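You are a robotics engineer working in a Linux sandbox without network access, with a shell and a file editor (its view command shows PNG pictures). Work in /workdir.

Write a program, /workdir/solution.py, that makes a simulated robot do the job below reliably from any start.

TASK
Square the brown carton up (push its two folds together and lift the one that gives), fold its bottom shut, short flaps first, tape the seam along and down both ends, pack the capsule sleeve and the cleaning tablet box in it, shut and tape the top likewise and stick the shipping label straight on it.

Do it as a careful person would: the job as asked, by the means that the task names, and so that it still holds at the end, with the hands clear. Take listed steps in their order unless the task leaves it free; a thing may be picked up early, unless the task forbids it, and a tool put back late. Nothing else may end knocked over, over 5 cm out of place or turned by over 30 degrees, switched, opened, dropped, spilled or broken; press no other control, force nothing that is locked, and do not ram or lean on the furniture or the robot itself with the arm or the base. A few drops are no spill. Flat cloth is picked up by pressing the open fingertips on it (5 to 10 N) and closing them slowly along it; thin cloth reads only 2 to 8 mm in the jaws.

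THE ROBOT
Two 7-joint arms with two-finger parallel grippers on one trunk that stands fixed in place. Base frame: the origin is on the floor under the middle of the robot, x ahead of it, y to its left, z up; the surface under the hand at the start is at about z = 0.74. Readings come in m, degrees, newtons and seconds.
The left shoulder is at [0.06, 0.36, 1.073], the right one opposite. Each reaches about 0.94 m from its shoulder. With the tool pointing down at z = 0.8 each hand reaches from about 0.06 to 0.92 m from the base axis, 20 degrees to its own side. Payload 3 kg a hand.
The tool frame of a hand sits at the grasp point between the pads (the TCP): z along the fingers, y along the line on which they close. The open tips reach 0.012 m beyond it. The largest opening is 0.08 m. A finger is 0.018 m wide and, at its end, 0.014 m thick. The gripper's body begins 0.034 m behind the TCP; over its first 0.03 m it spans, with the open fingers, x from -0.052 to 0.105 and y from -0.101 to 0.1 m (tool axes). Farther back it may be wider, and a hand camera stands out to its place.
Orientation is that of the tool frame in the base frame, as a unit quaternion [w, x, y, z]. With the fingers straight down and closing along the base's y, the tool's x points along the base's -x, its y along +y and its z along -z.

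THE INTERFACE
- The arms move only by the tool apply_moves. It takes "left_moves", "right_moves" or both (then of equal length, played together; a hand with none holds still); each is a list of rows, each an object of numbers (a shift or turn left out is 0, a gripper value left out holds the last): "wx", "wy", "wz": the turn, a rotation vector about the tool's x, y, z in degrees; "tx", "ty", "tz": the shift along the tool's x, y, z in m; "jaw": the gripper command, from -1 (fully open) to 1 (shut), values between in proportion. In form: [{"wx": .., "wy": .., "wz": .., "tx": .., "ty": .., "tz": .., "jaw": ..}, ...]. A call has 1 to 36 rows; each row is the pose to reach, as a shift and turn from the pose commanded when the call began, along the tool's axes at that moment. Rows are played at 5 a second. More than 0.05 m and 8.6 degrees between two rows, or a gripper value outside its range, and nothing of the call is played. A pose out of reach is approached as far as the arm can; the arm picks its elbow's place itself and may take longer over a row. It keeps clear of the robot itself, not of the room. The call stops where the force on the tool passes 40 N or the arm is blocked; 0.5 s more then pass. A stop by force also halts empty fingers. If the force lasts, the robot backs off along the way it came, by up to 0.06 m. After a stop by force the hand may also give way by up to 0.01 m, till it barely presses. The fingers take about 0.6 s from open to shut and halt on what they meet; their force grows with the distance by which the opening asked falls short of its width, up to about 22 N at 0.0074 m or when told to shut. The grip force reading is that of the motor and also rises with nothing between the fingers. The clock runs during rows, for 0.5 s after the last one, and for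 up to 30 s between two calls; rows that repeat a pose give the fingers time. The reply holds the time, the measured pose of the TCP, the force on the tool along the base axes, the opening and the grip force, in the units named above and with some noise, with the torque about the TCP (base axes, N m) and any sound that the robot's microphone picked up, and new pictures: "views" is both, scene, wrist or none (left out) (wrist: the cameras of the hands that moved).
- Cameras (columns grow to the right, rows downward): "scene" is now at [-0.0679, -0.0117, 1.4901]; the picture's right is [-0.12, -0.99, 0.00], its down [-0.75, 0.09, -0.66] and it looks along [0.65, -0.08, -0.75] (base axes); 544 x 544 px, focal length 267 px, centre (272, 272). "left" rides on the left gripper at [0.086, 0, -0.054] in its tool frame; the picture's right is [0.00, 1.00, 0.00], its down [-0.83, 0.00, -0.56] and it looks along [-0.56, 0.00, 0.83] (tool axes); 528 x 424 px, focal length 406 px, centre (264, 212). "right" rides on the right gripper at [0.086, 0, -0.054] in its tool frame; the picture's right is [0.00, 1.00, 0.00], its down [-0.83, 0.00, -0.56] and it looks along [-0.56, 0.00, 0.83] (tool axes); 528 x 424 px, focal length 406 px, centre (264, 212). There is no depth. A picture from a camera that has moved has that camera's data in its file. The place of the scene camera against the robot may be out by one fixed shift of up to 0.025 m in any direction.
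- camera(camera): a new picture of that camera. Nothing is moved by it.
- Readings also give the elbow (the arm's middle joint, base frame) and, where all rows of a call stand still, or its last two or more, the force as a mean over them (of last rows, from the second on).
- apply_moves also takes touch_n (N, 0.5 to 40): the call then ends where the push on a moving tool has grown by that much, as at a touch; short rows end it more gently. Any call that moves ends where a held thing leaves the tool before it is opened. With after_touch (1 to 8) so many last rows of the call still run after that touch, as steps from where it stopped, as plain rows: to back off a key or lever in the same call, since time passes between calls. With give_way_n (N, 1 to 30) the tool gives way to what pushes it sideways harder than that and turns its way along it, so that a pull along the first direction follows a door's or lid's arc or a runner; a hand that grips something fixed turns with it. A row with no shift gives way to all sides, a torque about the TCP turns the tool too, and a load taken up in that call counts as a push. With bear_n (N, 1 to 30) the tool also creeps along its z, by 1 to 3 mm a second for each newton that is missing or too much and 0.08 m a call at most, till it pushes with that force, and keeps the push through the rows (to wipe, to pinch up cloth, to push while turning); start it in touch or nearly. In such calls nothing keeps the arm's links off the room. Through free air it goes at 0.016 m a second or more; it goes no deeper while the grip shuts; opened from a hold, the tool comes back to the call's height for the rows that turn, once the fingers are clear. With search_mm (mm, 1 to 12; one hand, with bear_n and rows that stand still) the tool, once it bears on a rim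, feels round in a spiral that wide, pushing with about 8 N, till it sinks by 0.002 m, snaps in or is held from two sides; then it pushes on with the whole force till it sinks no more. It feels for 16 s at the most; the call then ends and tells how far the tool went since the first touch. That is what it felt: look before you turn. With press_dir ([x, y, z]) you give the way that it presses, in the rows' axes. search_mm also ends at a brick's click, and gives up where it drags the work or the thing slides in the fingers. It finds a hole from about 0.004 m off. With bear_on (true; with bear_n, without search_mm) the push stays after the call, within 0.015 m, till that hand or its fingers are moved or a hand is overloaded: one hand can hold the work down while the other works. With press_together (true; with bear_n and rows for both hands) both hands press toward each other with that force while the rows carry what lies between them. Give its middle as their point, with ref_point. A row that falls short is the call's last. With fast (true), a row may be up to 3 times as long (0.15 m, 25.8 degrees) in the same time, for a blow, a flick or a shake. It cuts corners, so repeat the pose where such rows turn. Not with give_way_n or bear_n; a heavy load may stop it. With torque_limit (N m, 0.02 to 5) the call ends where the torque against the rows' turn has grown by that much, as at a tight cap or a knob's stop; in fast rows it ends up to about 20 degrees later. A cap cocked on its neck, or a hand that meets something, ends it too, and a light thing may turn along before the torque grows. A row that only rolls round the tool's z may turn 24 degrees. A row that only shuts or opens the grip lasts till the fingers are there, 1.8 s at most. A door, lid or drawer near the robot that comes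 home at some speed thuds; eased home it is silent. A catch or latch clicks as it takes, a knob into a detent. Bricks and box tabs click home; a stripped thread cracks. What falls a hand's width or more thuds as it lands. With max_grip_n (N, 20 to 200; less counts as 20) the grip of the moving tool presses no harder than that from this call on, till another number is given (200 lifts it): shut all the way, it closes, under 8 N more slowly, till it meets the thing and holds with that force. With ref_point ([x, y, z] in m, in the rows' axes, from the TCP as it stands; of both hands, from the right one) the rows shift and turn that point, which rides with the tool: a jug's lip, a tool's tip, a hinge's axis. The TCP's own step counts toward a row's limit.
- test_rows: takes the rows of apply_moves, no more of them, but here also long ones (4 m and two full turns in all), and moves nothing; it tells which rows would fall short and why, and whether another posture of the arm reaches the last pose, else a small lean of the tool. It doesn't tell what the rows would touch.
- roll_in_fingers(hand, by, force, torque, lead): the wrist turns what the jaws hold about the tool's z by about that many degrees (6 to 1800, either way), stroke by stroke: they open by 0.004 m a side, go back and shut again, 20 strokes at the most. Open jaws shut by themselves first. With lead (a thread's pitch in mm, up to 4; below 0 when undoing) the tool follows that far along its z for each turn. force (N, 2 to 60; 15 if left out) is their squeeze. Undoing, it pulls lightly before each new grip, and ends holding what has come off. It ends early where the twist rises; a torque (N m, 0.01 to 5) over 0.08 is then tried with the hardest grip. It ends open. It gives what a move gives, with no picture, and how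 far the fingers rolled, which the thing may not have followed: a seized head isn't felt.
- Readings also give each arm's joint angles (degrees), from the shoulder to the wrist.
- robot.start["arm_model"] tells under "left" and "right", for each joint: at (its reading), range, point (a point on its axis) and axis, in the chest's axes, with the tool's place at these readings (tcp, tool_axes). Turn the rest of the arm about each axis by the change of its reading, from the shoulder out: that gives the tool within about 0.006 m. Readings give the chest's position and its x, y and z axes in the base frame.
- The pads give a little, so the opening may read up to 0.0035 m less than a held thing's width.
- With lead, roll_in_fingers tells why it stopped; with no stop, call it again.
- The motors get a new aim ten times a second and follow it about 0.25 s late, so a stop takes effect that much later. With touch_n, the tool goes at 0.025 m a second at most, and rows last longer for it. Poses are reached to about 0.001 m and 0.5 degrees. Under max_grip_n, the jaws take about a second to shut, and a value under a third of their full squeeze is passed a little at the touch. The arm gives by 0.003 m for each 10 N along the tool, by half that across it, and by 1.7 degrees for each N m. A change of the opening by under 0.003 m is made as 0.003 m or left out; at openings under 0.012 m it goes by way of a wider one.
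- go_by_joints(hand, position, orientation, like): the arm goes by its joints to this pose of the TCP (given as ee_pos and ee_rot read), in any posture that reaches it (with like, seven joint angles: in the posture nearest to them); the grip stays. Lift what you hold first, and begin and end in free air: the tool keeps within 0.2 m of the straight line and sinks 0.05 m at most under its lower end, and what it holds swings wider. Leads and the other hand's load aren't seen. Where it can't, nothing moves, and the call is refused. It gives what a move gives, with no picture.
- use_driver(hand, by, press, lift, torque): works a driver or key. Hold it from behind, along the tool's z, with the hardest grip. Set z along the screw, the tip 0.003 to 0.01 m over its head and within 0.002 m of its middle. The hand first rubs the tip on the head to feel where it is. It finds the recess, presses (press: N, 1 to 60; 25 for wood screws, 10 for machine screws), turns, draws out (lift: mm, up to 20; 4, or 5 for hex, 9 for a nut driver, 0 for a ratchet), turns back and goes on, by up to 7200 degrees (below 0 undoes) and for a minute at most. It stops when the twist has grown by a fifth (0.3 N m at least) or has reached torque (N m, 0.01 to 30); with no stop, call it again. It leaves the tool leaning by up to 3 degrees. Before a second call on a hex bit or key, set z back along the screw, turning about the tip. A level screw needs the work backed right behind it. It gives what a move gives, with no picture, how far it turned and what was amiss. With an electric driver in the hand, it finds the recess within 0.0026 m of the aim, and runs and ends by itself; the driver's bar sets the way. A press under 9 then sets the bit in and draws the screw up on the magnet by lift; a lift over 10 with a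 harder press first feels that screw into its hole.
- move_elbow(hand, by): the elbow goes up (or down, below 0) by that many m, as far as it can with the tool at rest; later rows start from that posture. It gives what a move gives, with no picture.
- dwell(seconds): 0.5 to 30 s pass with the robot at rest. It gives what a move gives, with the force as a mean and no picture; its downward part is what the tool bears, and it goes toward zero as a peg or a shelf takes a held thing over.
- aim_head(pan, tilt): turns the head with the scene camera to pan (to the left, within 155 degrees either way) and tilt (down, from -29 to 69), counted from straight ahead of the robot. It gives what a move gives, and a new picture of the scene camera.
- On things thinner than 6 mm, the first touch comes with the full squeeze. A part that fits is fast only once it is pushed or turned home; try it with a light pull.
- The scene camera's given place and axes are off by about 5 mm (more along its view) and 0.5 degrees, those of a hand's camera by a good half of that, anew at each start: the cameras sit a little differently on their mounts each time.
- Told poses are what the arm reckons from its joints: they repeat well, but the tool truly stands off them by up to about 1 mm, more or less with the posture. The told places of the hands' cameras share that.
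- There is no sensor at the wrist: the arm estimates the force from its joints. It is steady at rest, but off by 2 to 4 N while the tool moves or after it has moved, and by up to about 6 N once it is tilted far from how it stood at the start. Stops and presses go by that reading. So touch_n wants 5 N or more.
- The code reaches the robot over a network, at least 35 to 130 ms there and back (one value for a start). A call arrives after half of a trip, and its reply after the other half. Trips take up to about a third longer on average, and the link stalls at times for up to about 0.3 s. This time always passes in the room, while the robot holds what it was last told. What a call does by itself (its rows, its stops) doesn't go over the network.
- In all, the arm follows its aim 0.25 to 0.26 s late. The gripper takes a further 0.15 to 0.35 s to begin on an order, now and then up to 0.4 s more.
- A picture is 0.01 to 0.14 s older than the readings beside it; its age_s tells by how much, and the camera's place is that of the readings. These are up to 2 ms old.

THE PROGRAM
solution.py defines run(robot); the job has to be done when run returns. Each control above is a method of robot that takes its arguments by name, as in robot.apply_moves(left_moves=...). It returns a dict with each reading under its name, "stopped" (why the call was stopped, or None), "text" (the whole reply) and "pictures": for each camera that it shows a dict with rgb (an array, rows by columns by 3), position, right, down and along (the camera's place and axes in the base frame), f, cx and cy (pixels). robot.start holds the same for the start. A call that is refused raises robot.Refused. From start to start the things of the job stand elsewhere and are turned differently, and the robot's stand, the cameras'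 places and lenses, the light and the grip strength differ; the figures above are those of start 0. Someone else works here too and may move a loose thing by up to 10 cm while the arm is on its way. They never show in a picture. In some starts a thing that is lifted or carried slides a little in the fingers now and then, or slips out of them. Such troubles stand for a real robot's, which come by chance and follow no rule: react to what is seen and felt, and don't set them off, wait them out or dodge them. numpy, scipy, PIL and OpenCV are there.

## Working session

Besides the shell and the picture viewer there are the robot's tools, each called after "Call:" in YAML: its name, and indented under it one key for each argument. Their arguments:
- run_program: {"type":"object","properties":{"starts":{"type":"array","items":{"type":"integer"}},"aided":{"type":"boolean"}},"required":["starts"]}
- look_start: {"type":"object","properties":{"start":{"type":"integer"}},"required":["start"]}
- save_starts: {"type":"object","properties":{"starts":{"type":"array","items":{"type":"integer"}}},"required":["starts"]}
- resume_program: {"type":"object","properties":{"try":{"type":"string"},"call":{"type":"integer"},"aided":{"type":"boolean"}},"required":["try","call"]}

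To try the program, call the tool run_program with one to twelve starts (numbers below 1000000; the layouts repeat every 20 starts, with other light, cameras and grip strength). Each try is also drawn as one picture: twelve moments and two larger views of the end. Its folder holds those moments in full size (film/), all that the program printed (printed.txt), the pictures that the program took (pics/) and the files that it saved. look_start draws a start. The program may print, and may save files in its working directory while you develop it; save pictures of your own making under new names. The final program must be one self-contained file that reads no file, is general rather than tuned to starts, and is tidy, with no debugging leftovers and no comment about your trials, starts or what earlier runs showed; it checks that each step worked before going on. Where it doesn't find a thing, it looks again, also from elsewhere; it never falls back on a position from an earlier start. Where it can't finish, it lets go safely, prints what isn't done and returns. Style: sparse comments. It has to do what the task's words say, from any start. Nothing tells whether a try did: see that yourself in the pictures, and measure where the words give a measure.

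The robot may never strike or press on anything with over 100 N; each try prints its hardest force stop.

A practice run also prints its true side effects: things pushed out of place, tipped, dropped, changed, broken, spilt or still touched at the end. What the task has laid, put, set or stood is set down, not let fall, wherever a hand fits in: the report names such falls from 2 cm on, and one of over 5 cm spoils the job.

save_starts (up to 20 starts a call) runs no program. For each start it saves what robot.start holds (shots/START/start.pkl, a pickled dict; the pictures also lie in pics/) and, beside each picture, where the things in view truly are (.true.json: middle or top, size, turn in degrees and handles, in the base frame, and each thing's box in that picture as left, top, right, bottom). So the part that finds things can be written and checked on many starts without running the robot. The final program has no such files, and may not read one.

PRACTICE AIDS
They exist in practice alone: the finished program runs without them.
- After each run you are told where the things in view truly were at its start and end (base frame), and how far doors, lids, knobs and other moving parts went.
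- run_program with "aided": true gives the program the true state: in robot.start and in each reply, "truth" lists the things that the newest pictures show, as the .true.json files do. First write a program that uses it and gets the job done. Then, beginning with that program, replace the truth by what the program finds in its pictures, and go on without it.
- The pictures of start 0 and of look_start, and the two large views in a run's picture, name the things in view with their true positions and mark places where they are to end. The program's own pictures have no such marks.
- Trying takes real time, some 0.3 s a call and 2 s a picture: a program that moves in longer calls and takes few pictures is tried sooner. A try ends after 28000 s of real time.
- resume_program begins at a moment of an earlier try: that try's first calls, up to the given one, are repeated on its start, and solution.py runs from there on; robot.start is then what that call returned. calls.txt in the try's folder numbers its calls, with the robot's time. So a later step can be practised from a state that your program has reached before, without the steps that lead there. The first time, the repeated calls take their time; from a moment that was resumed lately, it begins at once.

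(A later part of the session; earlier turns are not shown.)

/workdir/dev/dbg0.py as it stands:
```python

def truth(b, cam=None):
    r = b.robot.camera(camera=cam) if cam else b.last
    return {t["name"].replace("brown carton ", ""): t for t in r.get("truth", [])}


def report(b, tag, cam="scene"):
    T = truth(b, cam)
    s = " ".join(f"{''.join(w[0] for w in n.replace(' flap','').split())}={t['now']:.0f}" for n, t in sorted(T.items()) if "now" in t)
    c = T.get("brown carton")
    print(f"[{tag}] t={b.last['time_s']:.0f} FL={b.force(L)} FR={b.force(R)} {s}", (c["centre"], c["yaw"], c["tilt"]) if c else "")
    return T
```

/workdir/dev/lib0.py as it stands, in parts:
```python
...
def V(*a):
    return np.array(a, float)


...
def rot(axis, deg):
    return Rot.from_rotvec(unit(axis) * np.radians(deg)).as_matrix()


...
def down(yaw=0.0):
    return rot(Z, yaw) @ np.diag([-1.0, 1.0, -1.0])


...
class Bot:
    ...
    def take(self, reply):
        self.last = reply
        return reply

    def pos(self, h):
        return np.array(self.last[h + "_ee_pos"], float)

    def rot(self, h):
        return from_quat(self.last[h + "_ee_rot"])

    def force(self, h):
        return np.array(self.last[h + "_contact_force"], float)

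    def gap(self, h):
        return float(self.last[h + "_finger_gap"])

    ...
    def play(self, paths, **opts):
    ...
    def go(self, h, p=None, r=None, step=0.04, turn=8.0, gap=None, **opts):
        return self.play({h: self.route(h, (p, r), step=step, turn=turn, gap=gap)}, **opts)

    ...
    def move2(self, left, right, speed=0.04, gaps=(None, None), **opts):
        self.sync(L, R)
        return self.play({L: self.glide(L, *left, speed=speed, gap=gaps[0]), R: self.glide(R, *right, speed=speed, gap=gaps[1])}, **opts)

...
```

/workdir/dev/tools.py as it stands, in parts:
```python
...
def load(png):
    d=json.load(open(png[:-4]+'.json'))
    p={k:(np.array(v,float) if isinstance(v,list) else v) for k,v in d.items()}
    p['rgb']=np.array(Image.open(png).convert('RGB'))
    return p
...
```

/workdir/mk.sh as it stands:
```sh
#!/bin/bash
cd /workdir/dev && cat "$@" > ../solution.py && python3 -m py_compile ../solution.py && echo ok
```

Call:
resume_program:
  try: "010_start14"
  call: 20
  aided: true

```text
start 14: the program ran to its end; ended at 73 s after 6 calls; force stops 0; side effects: none; picture: runs/011_start14/film.png
truly, at the start (base frame, m): capsule sleeve middle [0.65, -0.02, 0.76], turned -87.0 degrees; brown carton inside top [0.4, -0.05, 0.813], turned -90.0 degrees; cleaning tablet box middle [0.61, -0.207, 0.757], turned 77.0 degrees; shipping label middle [0.595, 0.21, 0.815], turned -90.0 degrees; long dark post middle [0.615, 0.405, 0.832], turned -90.0 degrees; label feeder middle [0.621, 0.21, 0.777], turned -90.0 degrees; long dark post middle [0.615, 0.455, 0.832], turned -90.0 degrees; short pale post middle [0.615, 0.505, 0.818], turned -90.0 degrees; brown carton back top flap middle [0.531, -0.19,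 0.751], turned to 0.0 degrees (shut 90.0, open 0.0); post rack middle [0.615, 0.48, 0.758], turned -90.0 degrees; brown carton back wall middle [0.445, -0.19, 0.751], turned to 178.0 degrees (shut 90.0, open 0.0); short pale post middle [0.615, 0.555, 0.818], turned -90.0 degrees; red tape gun middle [0.509, -0.426, 0.769], turned 10.0 degrees; brown carton back bottom flap middle [0.359, -0.19, 0.751], turned to 0.0 degrees (shut 90.0, open 0.0); brown carton front top flap middle [0.531, -0.05, 0.742], turned to 0.0 degrees (shut 90.0, open 0.0); brown carton left top flap middle [0.527, -0.02, 0.748], turned to 0.0 degrees (shut 90.0, open 0.0)
truly, at the end (base frame, m): brown carton middle [0.445, -0.043, 0.742], turned -90.0 degrees; capsule sleeve middle [0.65, -0.02, 0.76], turned -87.0 degrees; cleaning tablet box middle [0.61, -0.207, 0.757], turned 77.0 degrees; shipping label middle [0.595, 0.21, 0.815], turned -90.0 degrees; brown carton left wall middle [0.444, 0.026, 0.806], turned to 61.7 degrees (shut 90.0, open 0.0); brown carton back wall middle [0.445, -0.109, 0.869], turned to 118.3 degrees (shut 90.0, open 0.0); brown carton left top flap middle [0.527, 0.026, 0.806], turned to 0.0 degrees (shut 90.0, open 0.0); brown carton left bottom flap middle [0.362, 0.026, 0.806], turned to 0.0 degrees (shut 90.0, open 0.0); brown carton back bottom flap middle [0.358, -0.109, 0.869], turned to 0.0 degrees (shut 90.0, open 0.0); brown carton back top flap middle [0.531, -0.109, 0.869], turned to 0.0 degrees (shut 90.0, open 0.0); brown carton right wall middle [0.445, -0.178, 0.805], turned to 61.7 degrees (shut 90.0, open 0.0); brown carton right bottom flap middle [0.362, -0.178, 0.804], turned to -0.0 degrees (shut 90.0, open 0.0); brown carton front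 bottom flap middle [0.358, -0.043, 0.742], turned to 0.0 degrees (shut 90.0, open 0.0); brown carton right top flap middle [0.527, -0.177, 0.804], turned to -0.0 degrees (shut 90.0, open 0.0); label feeder middle [0.621, 0.21, 0.777], turned -90.0 degrees; long dark post middle [0.615, 0.405, 0.832], turned -90.0 degrees
truly, parts that move: brown carton back top flap turns from 90 (shut) to 0 (open) degrees: 0 at the start, 0 to 0 on the way, 0 at the end; brown carton back wall turns from 90 (shut) to 0 (open) degrees: 178 at the start, 71.1 to 178 on the way, 118.3 at the end; brown carton back bottom flap turns from 90 (shut) to 0 (open) degrees: 0 at the start, 0 to 0 on the way, 0 at the end; brown carton front top flap turns from 90 (shut) to 0 (open) degrees: 0 at the start, 0 to 0 on the way, 0 at the end; brown carton left top flap turns from 90 (shut) to 0 (open) degrees: 0 at the start, 0 to 0 on the way, 0 at the end; brown carton left wall turns from 90 (shut) to 0 (open) degrees: 2 at the start, 2 to 108.9 on the way, 61.7 at the end; brown carton left bottom flap turns from 90 (shut) to 0 (open) degrees: 0 at the start, 0 to 0 on the way, 0 at the end; brown carton front bottom flap turns from 90 (shut) to 0 (open) degrees: 0 at the start, 0 to 0 on the way, 0 at the end
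[start] t=26 FL=[-0.2  1.3 -0.8] FR=[-0.1  2.5 18.3] bb=0 bt=0 bw=72 fb=0 ft=0 lb=0 lt=0 lw=108 rb=-0 rw=108 ([0.446, -0.101, 0.742], -90.0, 0)
[held] t=48 FL=[-0.5  2.5  0.8] FR=[ 0.2  3.5 16.1] bb=0 bt=0 bw=71 fb=0 ft=0 lb=0 lt=0 lw=109 rb=-0 rw=109 ([0.446, -0.103, 0.742], -90.0, 0)
[released] t=52 FL=[-0.5  2.6  0.8] FR=[-0.4 -0.6 -1. ] bb=0 bt=0 bw=118 fb=0 ft=0 lb=0 lt=0 lw=62 rb=-0 rw=62 ([0.445, -0.043, 0.742], -90.0, 0)
[later] t=73 FL=[-0.6  2.6  0.8] FR=[-0.5 -0.3 -0.8] bb=0 bt=0 bw=118 fb=0 ft=0 lb=0 lt=0 lw=62 rb=-0 rw=62 ([0.445, -0.043, 0.742], -90.0, 0)
```

```bash
cd /workdir/dev && cat > e1.py <<'EOF'

def ramp(x, a, b):
    return float(np.clip((x - a) / (b - a), 0, 1))


def run(robot):
    b = Bot(robot)
    zt = 0.74
    G = 0.046
    HOOK = V(0, -G / 2, 0.012)
    def state():
        T = truth(b)
        w = T.get("back wall") or {}
        return f'{180 - w.get("now", 0):.1f} {w.get("pivot")} {b.pos(R) + b.rot(R) @ HOOK} {b.force(R)} {b.force(L)} {(T.get("front bottom flap") or {}).get("pivot")}'
    def left(y, tilt, up=0):
        r = rot(X, -tilt) @ down(-90)
        return V(0.445, y, zt + up + 0.001 + 0.018 * np.sin(np.radians(tilt))) - r @ V(-0.009, 0, 0.012), r
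    def right(p, tilt):
        r = rot(X, tilt) @ down(0)
        return p - r @ HOOK, r
    pl, rl = left(0.06, 7)
    pr, rr = right(V(0.445, -0.298, zt + 0.008), 10)
    b.move2([(pl + 0.02 * Z, rl)], [(pr + 0.02 * Z, rr)], gaps=(0, G))
    b.move2([(pl, rl)], [(pr, rr)], speed=0.006)
    b.go(L, *left(0.05, 7), step=0.004)
    for k in range(12):
        b.go(R, b.cmd[R][0] + V(0, 0.003 if k else 0.012, 0))
        if b.force(R)[1] < -20:
            break
    print(state(), b.gap(R))
    c0 = b.cmd[R][0] + rr @ HOOK
    squeeze = c0[1] + 0.29
    def arc(a, press=0.003):
        s = np.radians(a)
        shift = -0.06 * ramp(a, 30, 75)
        p = c0 + V(0, 0.14 * (1 - np.cos(s)) + shift, 0.14 * (np.sin(s) - 0.035))
        tilt = 10 - 5 * ramp(a, 45, 75) - 5 * ramp(a, 85, 105)
        p += V(0, -squeeze + 0.002, 0) * ramp(a, 5, 30)
        p += V(0, 0, (0.004 - G * np.sin(np.radians(tilt)) - press) * ramp(a, 55, 78))
        return left(0.05 + shift + 0.16 * ramp(a, 78, 110), 7 + 23 * ramp(a, 30, 65), 0.003 * ramp(a, 15, 30) + 0.1 * ramp(a, 85, 110)), right(p, tilt)
    last = 2
    for a in (20, 40, 60, 70, 78, 90, 100, 110, 125, 140, 156):
        ps = [arc(k) for k in np.linspace(last, a, 6)[1:]]
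        rep = b.play({L: [(*q[0], None) for q in ps], R: [(*q[1], None) for q in ps]})
        last = a
        print(a, state())
        if a in (70,):
            report(b, "pic")
        if rep["stopped"]:
            return
    for a in (140, 120, 105):
        ps = [arc(k, -0.001) for k in np.linspace(last, a, 5)[1:]]
        b.play({R: [(*q[1], None) for q in ps]})
        last = a
        print(a, state())
    b.go(R, b.cmd[R][0] + V(0, -0.02, 0.02), step=0.005)
    report(b, "released")
EOF
../mk.sh lib0.py dbg0.py e1.py
```

```text
ok
```

Call:
run_program:
  starts: [14]
  aided: true

```text
start 14: the program ran to its end; ended at 36 s after 26 calls; force stops 0; side effects: none; picture: runs/012_start14/film.png
truly, at the start (base frame, m): capsule sleeve middle [0.65, -0.02, 0.76], turned -87.0 degrees; brown carton inside top [0.4, -0.05, 0.813], turned -90.0 degrees; cleaning tablet box middle [0.61, -0.207, 0.757], turned 77.0 degrees; shipping label middle [0.595, 0.21, 0.815], turned -90.0 degrees; long dark post middle [0.615, 0.405, 0.832], turned -90.0 degrees; label feeder middle [0.621, 0.21, 0.777], turned -90.0 degrees; long dark post middle [0.615, 0.455, 0.832], turned -90.0 degrees; short pale post middle [0.615, 0.505, 0.818], turned -90.0 degrees; brown carton back top flap middle [0.531, -0.19, 0.751], turned to 0.0 degrees (shut 90.0, open 0.0); post rack middle [0.615, 0.48, 0.758], turned -90.0 degrees; brown carton back wall middle [0.445, -0.19, 0.751], turned to 178.0 degrees (shut 90.0, open 0.0); short pale post middle [0.615, 0.555, 0.818], turned -90.0 degrees; red tape gun middle [0.509, -0.426, 0.769], turned 10.0 degrees; brown carton back bottom flap middle [0.359, -0.19, 0.751], turned to 0.0 degrees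 (shut 90.0, open 0.0); brown carton front top flap middle [0.531, -0.05, 0.742], turned to 0.0 degrees (shut 90.0, open 0.0); brown carton left top flap middle [0.527, -0.02, 0.748], turned to 0.0 degrees (shut 90.0, open 0.0)
truly, at the end (base frame, m): brown carton middle [0.445, -0.061, 0.742], turned -90.0 degrees; capsule sleeve middle [0.65, -0.02, 0.76], turned -87.0 degrees; brown carton inside top [0.4, -0.061, 0.813], turned -90.0 degrees; cleaning tablet box middle [0.61, -0.207, 0.757], turned 77.0 degrees; shipping label middle [0.595, 0.21, 0.815], turned -90.0 degrees; brown carton back wall middle [0.445, -0.191, 0.798], turned to 158.0 degrees (shut 90.0, open 0.0); brown carton back bottom flap middle [0.358, -0.191, 0.798], turned to 0.0 degrees (shut 90.0, open 0.0); brown carton back top flap middle [0.531, -0.191, 0.798], turned to 0.0 degrees (shut 90.0, open 0.0); brown carton right bottom flap middle [0.362, -0.227, 0.768], turned to -0.0 degrees (shut 90.0, open 0.0); brown carton left wall middle [0.445, -0.025, 0.772], turned to 22.0 degrees (shut 90.0, open 0.0); label feeder middle [0.621, 0.21, 0.777], turned -90.0 degrees; brown carton left bottom flap middle [0.363, -0.025, 0.772], turned to 0.0 degrees (shut 90.0, open 0.0); brown carton left top flap middle [0.527, -0.025, 0.772], turned to 0.0 degrees (shut 90.0, open 0.0); brown carton front bottom flap middle [0.359, -0.061, 0.742], turned to 0.1 degrees (shut 90.0, open 0.0); brown carton front top flap middle [0.531, -0.061, 0.742], turned to 0.0 degrees (shut 90.0, open 0.0); long dark post middle [0.615, 0.405, 0.832], turned -90.0 degrees
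truly, parts that move: brown carton back top flap turns from 90 (shut) to 0 (open) degrees: 0 at the start, 0 to 0 on the way, 0 at the end; brown carton back wall turns from 90 (shut) to 0 (open) degrees: 178 at the start, 99.6 to 178 on the way, 158 at the end; brown carton back bottom flap turns from 90 (shut) to 0 (open) degrees: 0 at the start, 0 to 0 on the way, 0 at the end; brown carton front top flap turns from 90 (shut) to 0 (open) degrees: 0 at the start, 0 to 0 on the way, 0 at the end; brown carton left top flap turns from 90 (shut) to 0 (open) degrees: 0 at the start, 0 to 0 on the way, 0 at the end; brown carton left wall turns from 90 (shut) to 0 (open) degrees: 2 at the start, 2 to 80.4 on the way, 22 at the end; brown carton left bottom flap turns from 90 (shut) to 0 (open) degrees: 0 at the start, 0 to 0 on the way, 0 at the end; brown carton front bottom flap turns from 90 (shut) to 0 (open) degrees: 0 at the start, 0 to 0.1 on the way, 0.1 at the end
2.1 [0.446, -0.282, 0.749] [ 0.4457 -0.2788  0.7485] [ -0.9 -23.    2.8] [-2.4 19.2 -0.1] [0.395, -0.042, 0.742] 0.0502
20 20.0 [0.445, -0.278, 0.791] [ 0.4454 -0.2763  0.791 ] [  0.  -11.3   3.5] [-2.5 12.1 -3.1] [0.395, -0.046, 0.742]
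40 41.4 [0.445, -0.27, 0.833] [ 0.4451 -0.2691  0.8333] [-0.6 -5.1  2.9] [-0.6  5.6 -2.3] [0.394, -0.063, 0.745]
60 62.3 [0.446, -0.259, 0.864] [ 0.4459 -0.2585  0.865 ] [ 0.1 -3.5  5.2] [-1.8  7.2 -2.6] [0.395, -0.089, 0.746]
70 72.2 [0.446, -0.251, 0.874] [ 0.4463 -0.2497  0.8757] [-0.1 -5.  10. ] [-2.7 10.3 -4. ] [0.395, -0.101, 0.747]
[pic] t=18 FL=[-2.7 10.3 -4. ] FR=[-0.1 -5.  10. ] bb=0 bt=0 bw=108 fb=0 ft=0 lb=0 lt=0 lw=72 rb=-0 ([0.446, -0.101, 0.747], -90.0, 3)
78 80.4 [0.447, -0.238, 0.88] [ 0.4468 -0.2374  0.8821] [-0.7 -5.2 15.2] [-1.2 10.1 -4.4] [0.395, -0.108, 0.747]
90 29.4 [0.444, -0.292, 0.812] [ 0.4451 -0.2072  0.8806] [0.7 0.1 2.3] [-1.1  2.4 -1.6] [0.395, -0.07, 0.742]
100 29.4 [0.444, -0.292, 0.812] [ 0.4447 -0.1829  0.8801] [ 0.2 -1.   1.2] [-0.8  1.  -2.5] [0.395, -0.07, 0.742]
110 29.4 [0.444, -0.292, 0.812] [ 0.4444 -0.1601  0.8747] [ 0.1 -1.3  1.6] [-0.5  1.2 -1.9] [0.395, -0.07, 0.742]
125 29.4 [0.444, -0.292, 0.812] [ 0.4442 -0.1271  0.8577] [-0.4  0.5  1.7] [-0.6  1.3 -1.7] [0.395, -0.07, 0.742]
140 29.4 [0.444, -0.292, 0.812] [ 0.4444 -0.1004  0.8333] [1.1 0.7 1.3] [-0.6  1.6 -1.9] [0.395, -0.07, 0.742]
156 22.0 [0.445, -0.291, 0.796] [ 0.4449 -0.0797  0.8005] [ 0.1 -1.   2.1] [-0.7  1.7 -2.1] [0.394, -0.061, 0.742]
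140 22.0 [0.445, -0.291, 0.796] [ 0.4445 -0.1002  0.837 ] [ 0.3  1.9 -0.2] [-0.5  1.7 -2.1] [0.394, -0.061, 0.742]
120 22.0 [0.445, -0.291, 0.796] [ 0.4449 -0.1376  0.8687] [-0.8  0.3  3. ] [-0.6  1.7 -2.1] [0.394, -0.061, 0.742]
105 22.0 [0.445, -0.291, 0.796] [ 0.4447 -0.172   0.8826] [0.8 0.3 0. ] [-0.6  1.7 -2.1] [0.394, -0.061, 0.742]
[released] t=36 FL=[-0.5  1.7 -2.1] FR=[-0.4 -1.4  0.5] bb=0 bt=0 bw=158 fb=0 ft=0 lb=0 lt=0 lw=22 rb=-0
```

```bash
cd /workdir/dev && python3 - <<'EOF'
s=open('e1.py').read()
s=s.replace("tilt = 10 - 5 * ramp(a, 45, 75) - 5 * ramp(a, 85, 105)","tilt = 10 - 5 * ramp(a, 55, 85) - 5 * ramp(a, 100, 120)")
s=s.replace("- press) * ramp(a, 55, 78))","- press) * ramp(a, 70, 95))")
s=s.replace("return left(0.05 + shift + 0.16 * ramp(a, 78, 110), 7 + 23 * ramp(a, 30, 65), 0.003 * ramp(a, 15, 30) + 0.1 * ramp(a, 85, 110)), right(p, tilt)",
"guard = max(0, 0.01 - 0.08 / np.tan(np.radians(min(a, 105)))) + 0.1 * ramp(a, 105, 130)\n        return left(0.05 + shift + guard, 7 + 26 * ramp(a, 30, 70), 0.003 * ramp(a, 15, 30) + 0.12 * ramp(a, 105, 135)), right(p, tilt)")
s=s.replace("(20, 40, 60, 70, 78, 90, 100, 110, 125, 140, 156)","(20, 45, 70, 82, 92, 105, 120, 140, 156)")
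open('e1.py','w').write(s)
EOF
../mk.sh lib0.py dbg0.py e1.py
```

```text
ok
```

Call:
run_program:
  starts: [14]
  aided: true

```text
start 14: the program ran to its end; ended at 27 s after 19 calls; force stops 1, the hardest at 49 N; side effects: order carton right is still touched; order carton back is still touched; picture: runs/013_start14/film.png
truly, at the start (base frame, m): capsule sleeve middle [0.65, -0.02, 0.76], turned -87.0 degrees; brown carton inside top [0.4, -0.05, 0.813], turned -90.0 degrees; cleaning tablet box middle [0.61, -0.207, 0.757], turned 77.0 degrees; shipping label middle [0.595, 0.21, 0.815], turned -90.0 degrees; long dark post middle [0.615, 0.405, 0.832], turned -90.0 degrees; label feeder middle [0.621, 0.21, 0.777], turned -90.0 degrees; long dark post middle [0.615, 0.455, 0.832], turned -90.0 degrees; short pale post middle [0.615, 0.505, 0.818], turned -90.0 degrees; brown carton back top flap middle [0.531, -0.19, 0.751], turned to 0.0 degrees (shut 90.0, open 0.0); post rack middle [0.615, 0.48, 0.758], turned -90.0 degrees; brown carton back wall middle [0.445, -0.19, 0.751], turned to 178.0 degrees (shut 90.0, open 0.0); short pale post middle [0.615, 0.555, 0.818], turned -90.0 degrees; red tape gun middle [0.509, -0.426, 0.769], turned 10.0 degrees; brown carton back bottom flap middle [0.359, -0.19, 0.751], turned to 0.0 degrees (shut 90.0, open 0.0); brown carton front top flap middle [0.531, -0.05, 0.742], turned to 0.0 degrees (shut 90.0, open 0.0); brown carton left top flap middle [0.527, -0.02, 0.748], turned to 0.0 degrees (shut 90.0, open 0.0)
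truly, at the end (base frame, m): brown carton middle [0.447, -0.099, 0.742], turned -90.0 degrees; capsule sleeve middle [0.65, -0.02, 0.76], turned -87.0 degrees; brown carton inside top [0.403, -0.099, 0.813], turned -90.0 degrees; cleaning tablet box middle [0.61, -0.207, 0.757], turned 77.0 degrees; shipping label middle [0.595, 0.21, 0.815], turned -90.0 degrees; brown carton back wall middle [0.447, 0.0, 0.844], turned to 45.0 degrees (shut 90.0, open 0.0); brown carton right wall middle [0.447, -0.15, 0.794], turned to 135.0 degrees (shut 90.0, open 0.0); brown carton back top flap middle [0.533, 0.001, 0.844], turned to 0.0 degrees (shut 90.0, open 0.0); brown carton back bottom flap middle [0.361, 0.0, 0.844], turned to 0.0 degrees (shut 90.0, open 0.0); brown carton right top flap middle [0.53, -0.15, 0.794], turned to -0.0 degrees (shut 90.0, open 0.0); brown carton right bottom flap middle [0.365, -0.151, 0.794], turned to -0.0 degrees (shut 90.0, open 0.0); brown carton left bottom flap middle [0.364, 0.052, 0.792], turned to 0.0 degrees (shut 90.0, open 0.0); brown carton front bottom flap middle [0.361, -0.099, 0.742], turned to 0.1 degrees (shut 90.0, open 0.0); label feeder middle [0.621, 0.21, 0.777], turned -90.0 degrees; long dark post middle [0.615, 0.405, 0.832], turned -90.0 degrees; red tape gun middle [0.509, -0.426, 0.769], turned 10.0 degrees
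truly, parts that move: brown carton back top flap turns from 90 (shut) to 0 (open) degrees: 0 at the start, 0 to 0 on the way, 0 at the end; brown carton back wall turns from 90 (shut) to 0 (open) degrees: 178 at the start, 45 to 178 on the way, 45 at the end; brown carton back bottom flap turns from 90 (shut) to 0 (open) degrees: 0 at the start, 0 to 0 on the way, 0 at the end; brown carton front top flap turns from 90 (shut) to 0 (open) degrees: 0 at the start, 0 to 0 on the way, 0 at the end; brown carton left top flap turns from 90 (shut) to 0 (open) degrees: 0 at the start, 0 to 0 on the way, 0 at the end; brown carton left wall turns from 90 (shut) to 0 (open) degrees: 2 at the start, 2 to 135 on the way, 135 at the end; brown carton left bottom flap turns from 90 (shut) to 0 (open) degrees: 0 at the start, 0 to 0 on the way, 0 at the end; brown carton front bottom flap turns from 90 (shut) to 0 (open) degrees: 0 at the start, 0 to 0.1 on the way, 0.1 at the end
2.1 [0.445, -0.281, 0.749] [ 0.4453 -0.2787  0.7489] [ -0.1 -21.5   2.6] [-1.3 19.5 -0.2] [0.395, -0.041, 0.742] 0.0498
20 20.2 [0.445, -0.278, 0.792] [ 0.4456 -0.2763  0.7915] [ -0.7 -10.    3.4] [-1.8 12.4 -3.3] [0.395, -0.046, 0.742]
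45 46.6 [0.444, -0.269, 0.843] [ 0.4447 -0.2683  0.8427] [-0.5 -5.3  1.9] [-1.1  5.6 -1.9] [0.394, -0.07, 0.745]
70 73.9 [0.445, -0.251, 0.875] [ 0.4455 -0.2499  0.8762] [ 0.7 -2.8  4.1] [-2.2  5.3 -3.4] [0.395, -0.104, 0.748]
[pic] t=17 FL=[-2.2  5.3 -3.4] FR=[ 0.7 -2.8  4.1] bb=0 bt=0 bw=106 fb=0 ft=0 lb=0 lt=0 lw=74 rb=-0 ([0.445, -0.104, 0.748], -90.0, 4)
82 86.4 [0.445, -0.228, 0.882] [ 0.4458 -0.2269  0.8846] [-2.2 -4.1 10.4] [-1.6  5.4 -4.7] [0.395, -0.11, 0.748]
92 92.1 [0.445, -0.204, 0.883] [ 0.445  -0.2032  0.884 ] [-0.3 -2.3  9.5] [-0.9  1.4 -0.9] [0.395, -0.109, 0.742]
105 105.7 [0.445, -0.172, 0.878] [ 0.4448 -0.1715  0.8801] [-1.4 -1.5 10.7] [ 0.2  3.6 -2.9] [0.394, -0.109, 0.742]
120 121.3 [0.445, -0.136, 0.863] [ 0.445  -0.1362  0.8673] [0.5 0.9 5.7] [-1.   2.  -1.1] [0.394, -0.109, 0.742]
140 135.0 [0.448, -0.101, 0.842] [ 0.4474 -0.1007  0.8456] [ -1.6 -10.2  30.7] [-2.9  1.4 -1.7] [0.397, -0.1, 0.742]
STOP stopped in row 2 (right hand): the force on the tool passed its limit at 49 N (the reading
156 135.0 [0.447, -0.1, 0.842] [ 0.448  -0.0994  0.8456] [0.2 0.1 4. ] [-2.7  1.  -1.7] [0.397, -0.099, 0.742]
```

```bash
cd /workdir/dev && cp e1.py sq_test.py && cat > e1.py <<'EOF'

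def run(robot):
    b = Bot(robot)
    def state():
        T = truth(b)
        w = T.get("back wall") or {}
        return f'{180 - w.get("now", 0):.1f} {b.force(R)} {(T.get("front bottom flap") or {}).get("pivot")}'
    p0, r = b.cmd[R]
    def arc(a):
        s, s0 = np.radians(a), np.radians(135)
        return p0 + 0.14 * V(0, np.cos(s0) - np.cos(s), np.sin(s) - np.sin(s0))
    def sweep(a0, a1, dz=0):
        b.play({R: [(arc(a) + dz * Z, r, None) for a in np.linspace(a0, a1, 2 + int(abs(a1 - a0) / 4))[1:]]})
    sweep(135, 100)
    print(state())
    for k in range(3):
        sweep(100, 135, -0.001)
        print("peak", state())
        sweep(135, 100)
        print(state())
    for a in (96, 92, 88, 84, 80):
        sweep(a + 4, a, 0.0005)
        print(a, state())
    for k in range(5):
        b.go(R, b.cmd[R][0] + 0.001 * Z)
        print("up", state())
    b.go(R, b.cmd[R][0] + 0.03 * Z, step=0.01)
    print("up", state())
EOF
../mk.sh lib0.py dbg0.py e1.py
```

```text
ok
```

Call:
resume_program:
  try: "013_start14"
  call: 19
  aided: true

```text
start 14: the program ran to its end; ended at 55 s after 18 calls; force stops 1, the hardest at 49 N; side effects: none; picture: runs/014_start14/film.png
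truly, at the start (base frame, m): capsule sleeve middle [0.65, -0.02, 0.76], turned -87.0 degrees; brown carton inside top [0.4, -0.05, 0.813], turned -90.0 degrees; cleaning tablet box middle [0.61, -0.207, 0.757], turned 77.0 degrees; shipping label middle [0.595, 0.21, 0.815], turned -90.0 degrees; long dark post middle [0.615, 0.405, 0.832], turned -90.0 degrees; label feeder middle [0.621, 0.21, 0.777], turned -90.0 degrees; long dark post middle [0.615, 0.455, 0.832], turned -90.0 degrees; short pale post middle [0.615, 0.505, 0.818], turned -90.0 degrees; brown carton back top flap middle [0.531, -0.19, 0.751], turned to 0.0 degrees (shut 90.0, open 0.0); post rack middle [0.615, 0.48, 0.758], turned -90.0 degrees; brown carton back wall middle [0.445, -0.19, 0.751], turned to 178.0 degrees (shut 90.0, open 0.0); short pale post middle [0.615, 0.555, 0.818], turned -90.0 degrees; red tape gun middle [0.509, -0.426, 0.769], turned 10.0 degrees; brown carton back bottom flap middle [0.359, -0.19, 0.751], turned to 0.0 degrees (shut 90.0, open 0.0); brown carton front top flap middle [0.531, -0.05, 0.742], turned to 0.0 degrees (shut 90.0, open 0.0); brown carton left top flap middle [0.527, -0.02, 0.748], turned to 0.0 degrees (shut 90.0, open 0.0)
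truly, at the end (base frame, m): brown carton middle [0.447, -0.1, 0.742], turned -90.0 degrees; capsule sleeve middle [0.65, -0.02, 0.76], turned -87.0 degrees; cleaning tablet box middle [0.61, -0.207, 0.757], turned 77.0 degrees; shipping label middle [0.595, 0.21, 0.815], turned -90.0 degrees; brown carton back wall middle [0.447, -0.121, 0.884], turned to 98.7 degrees (shut 90.0, open 0.0); brown carton right wall middle [0.447, -0.213, 0.813], turned to 81.3 degrees (shut 90.0, open 0.0); brown carton back bottom flap middle [0.361, -0.121, 0.884], turned to 0.0 degrees (shut 90.0, open 0.0); brown carton back top flap middle [0.534, -0.121, 0.884], turned to 0.0 degrees (shut 90.0, open 0.0); brown carton right bottom flap middle [0.365, -0.213, 0.812], turned to -0.0 degrees (shut 90.0, open 0.0); brown carton right top flap middle [0.53, -0.213, 0.812], turned to -0.0 degrees (shut 90.0, open 0.0); brown carton left wall middle [0.447, -0.009, 0.813], turned to 81.3 degrees (shut 90.0, open 0.0); brown carton left bottom flap middle [0.365, -0.009, 0.813], turned to -0.0 degrees (shut 90.0, open 0.0); brown carton left top flap middle [0.529, -0.009, 0.813], turned to -0.0 degrees (shut 90.0, open 0.0); label feeder middle [0.621, 0.21, 0.777], turned -90.0 degrees; brown carton front bottom flap middle [0.361, -0.101, 0.742], turned to 0.1 degrees (shut 90.0, open 0.0); red tape gun middle [0.509, -0.426, 0.769], turned 10.0 degrees
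truly, parts that move: brown carton back top flap turns from 90 (shut) to 0 (open) degrees: 0 at the start, 0 to 0 on the way, 0 at the end; brown carton back wall turns from 90 (shut) to 0 (open) degrees: 178 at the start, 45 to 178 on the way, 98.7 at the end; brown carton back bottom flap turns from 90 (shut) to 0 (open) degrees: 0 at the start, 0 to 0 on the way, 0 at the end; brown carton front top flap turns from 90 (shut) to 0 (open) degrees: 0 at the start, 0 to 0 on the way, 0 at the end; brown carton left top flap turns from 90 (shut) to 0 (open) degrees: 0 at the start, 0 to 0 on the way, -0 at the end; brown carton left wall turns from 90 (shut) to 0 (open) degrees: 2 at the start, 2 to 135 on the way, 81.3 at the end; brown carton left bottom flap turns from 90 (shut) to 0 (open) degrees: 0 at the start, 0 to 0 on the way, -0 at the end; brown carton front bottom flap turns from 90 (shut) to 0 (open) degrees: 0 at the start, 0 to 0.1 on the way, 0.1 at the end
100.2 [0.1 0.2 2.6] [0.396, -0.1, 0.742]
peak 135.0 [-2.  -0.7  7.8] [0.397, -0.1, 0.742]
100.3 [0.8 0.7 3.2] [0.396, -0.101, 0.742]
peak 135.0 [ 0.1 -0.7  6.6] [0.397, -0.1, 0.742]
100.5 [1.4 1.4 2.2] [0.396, -0.101, 0.742]
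peak 135.0 [ 1.  -1.4  7.5] [0.398, -0.1, 0.742]
100.3 [-1.8 -0.7  2.7] [0.396, -0.101, 0.742]
96 96.5 [ 0.  -0.6  3.2] [0.396, -0.101, 0.742]
92 92.4 [0.  1.2 1.9] [0.397, -0.101, 0.742]
88 88.3 [-0.2  0.7  1.7] [0.397, -0.101, 0.742]
84 85.3 [-0.2 -1.4  2.1] [0.397, -0.1, 0.742]
80 81.3 [-0.1 -1.8  3.5] [0.396, -0.1, 0.742]
up 81.3 [-0.3 -1.6  2.4] [0.396, -0.1, 0.742]
up 81.3 [ 0.2 -1.4  1.5] [0.396, -0.1, 0.742]
up 81.3 [ 0.5 -1.8  1.1] [0.396, -0.1, 0.742]
up 81.3 [ 0.1 -1.7  0. ] [0.396, -0.1, 0.742]
up 81.3 [ 0.2 -1.2 -0.2] [0.396, -0.1, 0.742]
up 81.3 [0.6 0.5 2.1] [0.396, -0.1, 0.742]
```

```bash
cd /workdir/dev && python3 - <<'EOF'
s=open('e1.py').read()
i=s.index("    sweep(135, 100)\n    print(state())\n    for k in range(3)")
s=s[:i]+'''    b.take(robot.dwell(seconds=30))
    sweep(135, 92)
    print(state())
    for k in range(8):
        b.go(R, b.cmd[R][0] + V(0, -0.003, 0.001))
        print("up", state())
    b.go(R, b.cmd[R][0] + V(0, -0.02, 0.02), step=0.005)
    print("up", state())
    b.take(robot.dwell(seconds=30))
    print("up", state())
'''
open('e1.py','w').write(s)
EOF
../mk.sh lib0.py dbg0.py e1.py
```

```text
ok
```

Call:
resume_program:
  try: "013_start14"
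  call: 19
  aided: true

```text
start 14: the program ran to its end; ended at 99 s after 12 calls; force stops 1, the hardest at 49 N; side effects: none; picture: runs/015_start14/film.png
truly, at the start (base frame, m): capsule sleeve middle [0.65, -0.02, 0.76], turned -87.0 degrees; brown carton inside top [0.4, -0.05, 0.813], turned -90.0 degrees; cleaning tablet box middle [0.61, -0.207, 0.757], turned 77.0 degrees; shipping label middle [0.595, 0.21, 0.815], turned -90.0 degrees; long dark post middle [0.615, 0.405, 0.832], turned -90.0 degrees; label feeder middle [0.621, 0.21, 0.777], turned -90.0 degrees; long dark post middle [0.615, 0.455, 0.832], turned -90.0 degrees; short pale post middle [0.615, 0.505, 0.818], turned -90.0 degrees; brown carton back top flap middle [0.531, -0.19, 0.751], turned to 0.0 degrees (shut 90.0, open 0.0); post rack middle [0.615, 0.48, 0.758], turned -90.0 degrees; brown carton back wall middle [0.445, -0.19, 0.751], turned to 178.0 degrees (shut 90.0, open 0.0); short pale post middle [0.615, 0.555, 0.818], turned -90.0 degrees; red tape gun middle [0.509, -0.426, 0.769], turned 10.0 degrees; brown carton back bottom flap middle [0.359, -0.19, 0.751], turned to 0.0 degrees (shut 90.0, open 0.0); brown carton front top flap middle [0.531, -0.05, 0.742], turned to 0.0 degrees (shut 90.0, open 0.0); brown carton left top flap middle [0.527, -0.02, 0.748], turned to 0.0 degrees (shut 90.0, open 0.0)
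truly, at the end (base frame, m): brown carton middle [0.447, -0.102, 0.742], turned -90.0 degrees; capsule sleeve middle [0.65, -0.02, 0.76], turned -87.0 degrees; cleaning tablet box middle [0.61, -0.207, 0.757], turned 77.0 degrees; brown carton right wall middle [0.448, -0.201, 0.814], turned to 91.6 degrees (shut 90.0, open 0.0); brown carton back wall middle [0.447, -0.097, 0.885], turned to 88.4 degrees (shut 90.0, open 0.0); brown carton right bottom flap middle [0.365, -0.202, 0.814], turned to 0.0 degrees (shut 90.0, open 0.0); brown carton right top flap middle [0.53, -0.201, 0.814], turned to 0.0 degrees (shut 90.0, open 0.0); brown carton left wall middle [0.447, 0.002, 0.814], turned to 91.6 degrees (shut 90.0, open 0.0); brown carton back bottom flap middle [0.361, -0.098, 0.885], turned to 0.0 degrees (shut 90.0, open 0.0); brown carton back top flap middle [0.533, -0.097, 0.885], turned to 0.0 degrees (shut 90.0, open 0.0); brown carton left bottom flap middle [0.364, 0.002, 0.814], turned to -0.0 degrees (shut 90.0, open 0.0); brown carton left top flap middle [0.529, 0.003, 0.814], turned to -0.0 degrees (shut 90.0, open 0.0); label feeder middle [0.621, 0.21, 0.777], turned -90.0 degrees; brown carton front bottom flap middle [0.361, -0.102, 0.742], turned to 0.1 degrees (shut 90.0, open 0.0); red tape gun middle [0.509, -0.426, 0.769], turned 10.0 degrees; leaflet middle [0.819, -0.12, 0.873], turned -90.0 degrees
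truly, parts that move: brown carton back top flap turns from 90 (shut) to 0 (open) degrees: 0 at the start, 0 to 0 on the way, 0 at the end; brown carton back wall turns from 90 (shut) to 0 (open) degrees: 178 at the start, 45 to 178 on the way, 88.4 at the end; brown carton back bottom flap turns from 90 (shut) to 0 (open) degrees: 0 at the start, 0 to 0 on the way, 0 at the end; brown carton front top flap turns from 90 (shut) to 0 (open) degrees: 0 at the start, 0 to 0 on the way, 0 at the end; brown carton left top flap turns from 90 (shut) to 0 (open) degrees: 0 at the start, 0 to 0 on the way, -0 at the end; brown carton right wall turns from 90 (shut) to 0 (open) degrees: 135 at the start, 91.6 to 135 on the way, 91.6 at the end; brown carton left wall turns from 90 (shut) to 0 (open) degrees: 135 at the start, 91.6 to 135 on the way, 91.6 at the end; brown carton right top flap turns from 90 (shut) to 0 (open) degrees: -0 at the start, -0 to -0 on the way, 0 at the end
92.9 [0.7 0.4 3.1] [0.397, -0.102, 0.742]
up 91.6 [0.6 0.5 1.2] [0.397, -0.102, 0.742]
up 91.6 [ 0.1 -0.4  0.4] [0.397, -0.102, 0.742]
up 91.6 [-0.2  0.   0.7] [0.397, -0.102, 0.742]
up 91.6 [-0.5  0.2  1.5] [0.397, -0.102, 0.742]
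up 91.6 [-0.5 -0.4  1.6] [0.397, -0.102, 0.742]
up 91.6 [-1.  -0.5  1.1] [0.397, -0.102, 0.742]
up 91.6 [-0.9 -0.3  0.8] [0.397, -0.102, 0.742]
up 91.6 [-0.3 -0.8  1.5] [0.397, -0.102, 0.742]
up 91.6 [-1.2  0.   1.4] [0.397, -0.102, 0.742]
up 91.6 [-1.1 -0.1  1.5] [0.397, -0.102, 0.742]
```

```bash
cd /workdir/dev
cat > kin.py <<'EOF'
import numpy as np, pickle
from scipy.spatial.transform import Rotation as Rot
S=pickle.load(open('/workdir/shots/0/start.pkl','rb'))
class Kin:
    def __init__(s,h):
        m=S['arm_model'][h]
        s.q0=np.radians(m['at']); s.lim=np.radians(m['range'])
        s.pt=np.array(m['point'])+[0,0,1.073]; s.ax=np.array(m['axis']); s.ax/=np.linalg.norm(s.ax,axis=1)[:,None]
        s.tcp=np.array(m['tcp'])+[0,0,1.073]; u,_,v=np.linalg.svd(np.array(m['tool_axes']).T); s.R=u@v
    def fk(s,q):
        Rm=np.eye(3); t=np.zeros(3); P=[];A=[]
        for i in range(7):
            p=Rm@s.pt[i]+t; a=Rm@s.ax[i]; P.append(p);A.append(a)
            r=Rot.from_rotvec(a*(q[i]-s.q0[i])).as_matrix()
            Rm=r@Rm; t=r@(t-p)+p
        return Rm@s.tcp+t, Rm@s.R, np.array(P), np.array(A)
    def ik(s,p,r,q,it=60,pull=0.05):
        q=q.copy(); mid=s.lim.mean(1); half=(s.lim[:,1]-s.lim[:,0])/2
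        for k in range(it):
            x,m,P,A=s.fk(q)
            e=np.r_[p-x,0.3*Rot.from_matrix(r@m.T).as_rotvec()]
            J=np.vstack([np.cross(A,x-P).T,0.3*A.T])
            Ji=J.T@np.linalg.inv(J@J.T+1e-4*np.eye(6))
            g=-((q-mid)/half)**3*pull*(k<it-10)
            dq=Ji@e+(np.eye(7)-Ji@J)@g
            q=np.clip(q+dq*min(1,0.3/max(1e-9,abs(dq).max())),s.lim[:,0],s.lim[:,1])
        x,m,P,A=s.fk(q)
        return q,np.linalg.norm(p-x)+0.3*Rot.from_matrix(r@m.T).magnitude(),P
    def margin(s,q): return np.degrees(np.minimum(q-s.lim[:,0],s.lim[:,1]-q)).min()
    def track(s,poses,q=None,verbose=True):
        q=s.q0.copy() if q is None else q
        out=[]
        for p,r in poses:
            q,e,P=s.ik(p,r,q)
            out.append((q,e,P))
            if verbose: print(np.round(np.degrees(q)).astype(int),f'err {e:.3f} margin {s.margin(q):.0f} elbow',P[3].round(2),'wrist',P[4].round(2))
        return out
K={h:Kin(h) for h in ('left','right')}
EOF
python3 -c "
from kin import *
from lib0 import *
def squeeze(h,c,rho,e=45):
    s=1 if h==L else -1
    r=rot(Y,rho)@rot(X,-s*(90-e))@down(-90*s)
    return c+s*0.1035*Y-r@V(-0.009,0,0.012),r
for x in (0.38,0.48):
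  for h in (L,R):
    print(h,x)
    K[h].track([squeeze(h,V(x,-0.08,0.85),rho) for rho in (0,-25,-45,-60,-20,20,45)])
"
```

```text
left 0.38
[  49    9   -9  148  105   35 -147] err 0.000 margin 26 elbow [0.15 0.27 1.37] wrist [0.33 0.13 1.05]
[  59    8  -16  150  142   33 -194] err 0.000 margin 15 elbow [0.14 0.26 1.37] wrist [0.31 0.12 1.05]
[ 121   26  -69  157  164   50 -203] err 0.000 margin 0 elbow [0.04 0.18 1.34] wrist [0.26 0.13 1.02]
[ 126   36  -67  160  164   60 -209] err 0.118 margin 0 elbow [-0.    0.14  1.31] wrist [0.23 0.14 0.99]
[ 107   16  -62  152  133   40 -173] err 0.000 margin 22 elbow [0.09 0.22 1.37] wrist [0.3  0.12 1.04]
[  78   17  -44  145   89   57 -122] err 0.000 margin 29 elbow [0.15 0.23 1.36] wrist [0.37 0.15 1.05]
[  62   24  -36  136   78   78 -103] err 0.000 margin 38 elbow [0.19 0.21 1.33] wrist [0.43 0.17 1.03]
right 0.38
[  24    0  -10  161   84   44 -152] err 0.000 margin 13 elbow [ 0.14 -0.34  1.39] wrist [ 0.34 -0.29  1.05]
[  24   -2   -7  165  116   41 -194] err 0.000 margin 9 elbow [ 0.13 -0.34  1.39] wrist [ 0.31 -0.28  1.05]
[  17   -1   -3  169  134   52 -209] err 0.085 margin 0 elbow [ 0.14 -0.34  1.39] wrist [ 0.29 -0.3   1.03]
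[  41    4  -29  172  142   67 -209] err 0.181 margin 0 elbow [ 0.16 -0.33  1.38] wrist [ 0.27 -0.32  1.01]
[  42   -2  -25  164  109   39 -185] err 0.000 margin 10 elbow [ 0.13 -0.34  1.39] wrist [ 0.32 -0.28  1.05]
[  37    6  -27  154   67   57 -129] err 0.000 margin 20 elbow [ 0.17 -0.33  1.38] wrist [ 0.38 -0.31  1.05]
[  32   17  -26  143   57   78 -110] err 0.000 margin 31 elbow [ 0.22 -0.3   1.35] wrist [ 0.44 -0.32  1.03]
left 0.48
[  23   18    8  135   89   35 -139] err 0.000 margin 39 elbow [0.22 0.28 1.35] wrist [0.42 0.14 1.05]
[  36   17   -1  137  126   31 -185] err 0.000 margin 24 elbow [0.2  0.26 1.35] wrist [0.4  0.12 1.04]
[  83   23  -46  143  151   47 -206] err 0.000 margin 3 elbow [0.14 0.19 1.34] wrist [0.36 0.13 1.02]
[ 104   39  -61  147  164   62 -209] err 0.027 margin 0 elbow [0.08 0.12 1.29] wrist [0.33 0.13 0.99]
[  85   25  -51  139  121   45 -165] err 0.000 margin 35 elbow [0.14 0.18 1.34] wrist [0.39 0.12 1.04]
[  63   27  -39  129   83   65 -117] err 0.000 margin 45 elbow [0.2  0.2  1.32] wrist [0.47 0.16 1.04]
[ 49  34 -30 118  74  84 -98] err 0.000 margin 56 elbow [0.25 0.21 1.29] wrist [0.53 0.18 1.02]
right 0.48
[   6   11    4  144   75   45 -146] err 0.000 margin 30 elbow [ 0.2  -0.34  1.37] wrist [ 0.43 -0.29  1.05]
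[   7    9    6  149  106   40 -186] err 0.000 margin 23 elbow [ 0.19 -0.34  1.37] wrist [ 0.4  -0.28  1.04]
[  39   11  -27  154  128   52 -209] err 0.037 margin 0 elbow [ 0.18 -0.31  1.37] wrist [ 0.38 -0.29  1.03]
[  93   46  -70  161  153   87 -208] err 0.000 margin 1 elbow [ 0.12 -0.11  1.27] wrist [ 0.32 -0.29  0.99]
[  87   31  -74  150  110   67 -171] err 0.000 margin 24 elbow [ 0.15 -0.18  1.33] wrist [ 0.39 -0.28  1.04]
[  62   30  -57  135   75   78 -129] err 0.000 margin 39 elbow [ 0.21 -0.22  1.32] wrist [ 0.48 -0.31  1.05]
[  45   36  -44  123   64   95 -110] err 0.000 margin 51 elbow [ 0.27 -0.24  1.29] wrist [ 0.54 -0.32  1.03]
```

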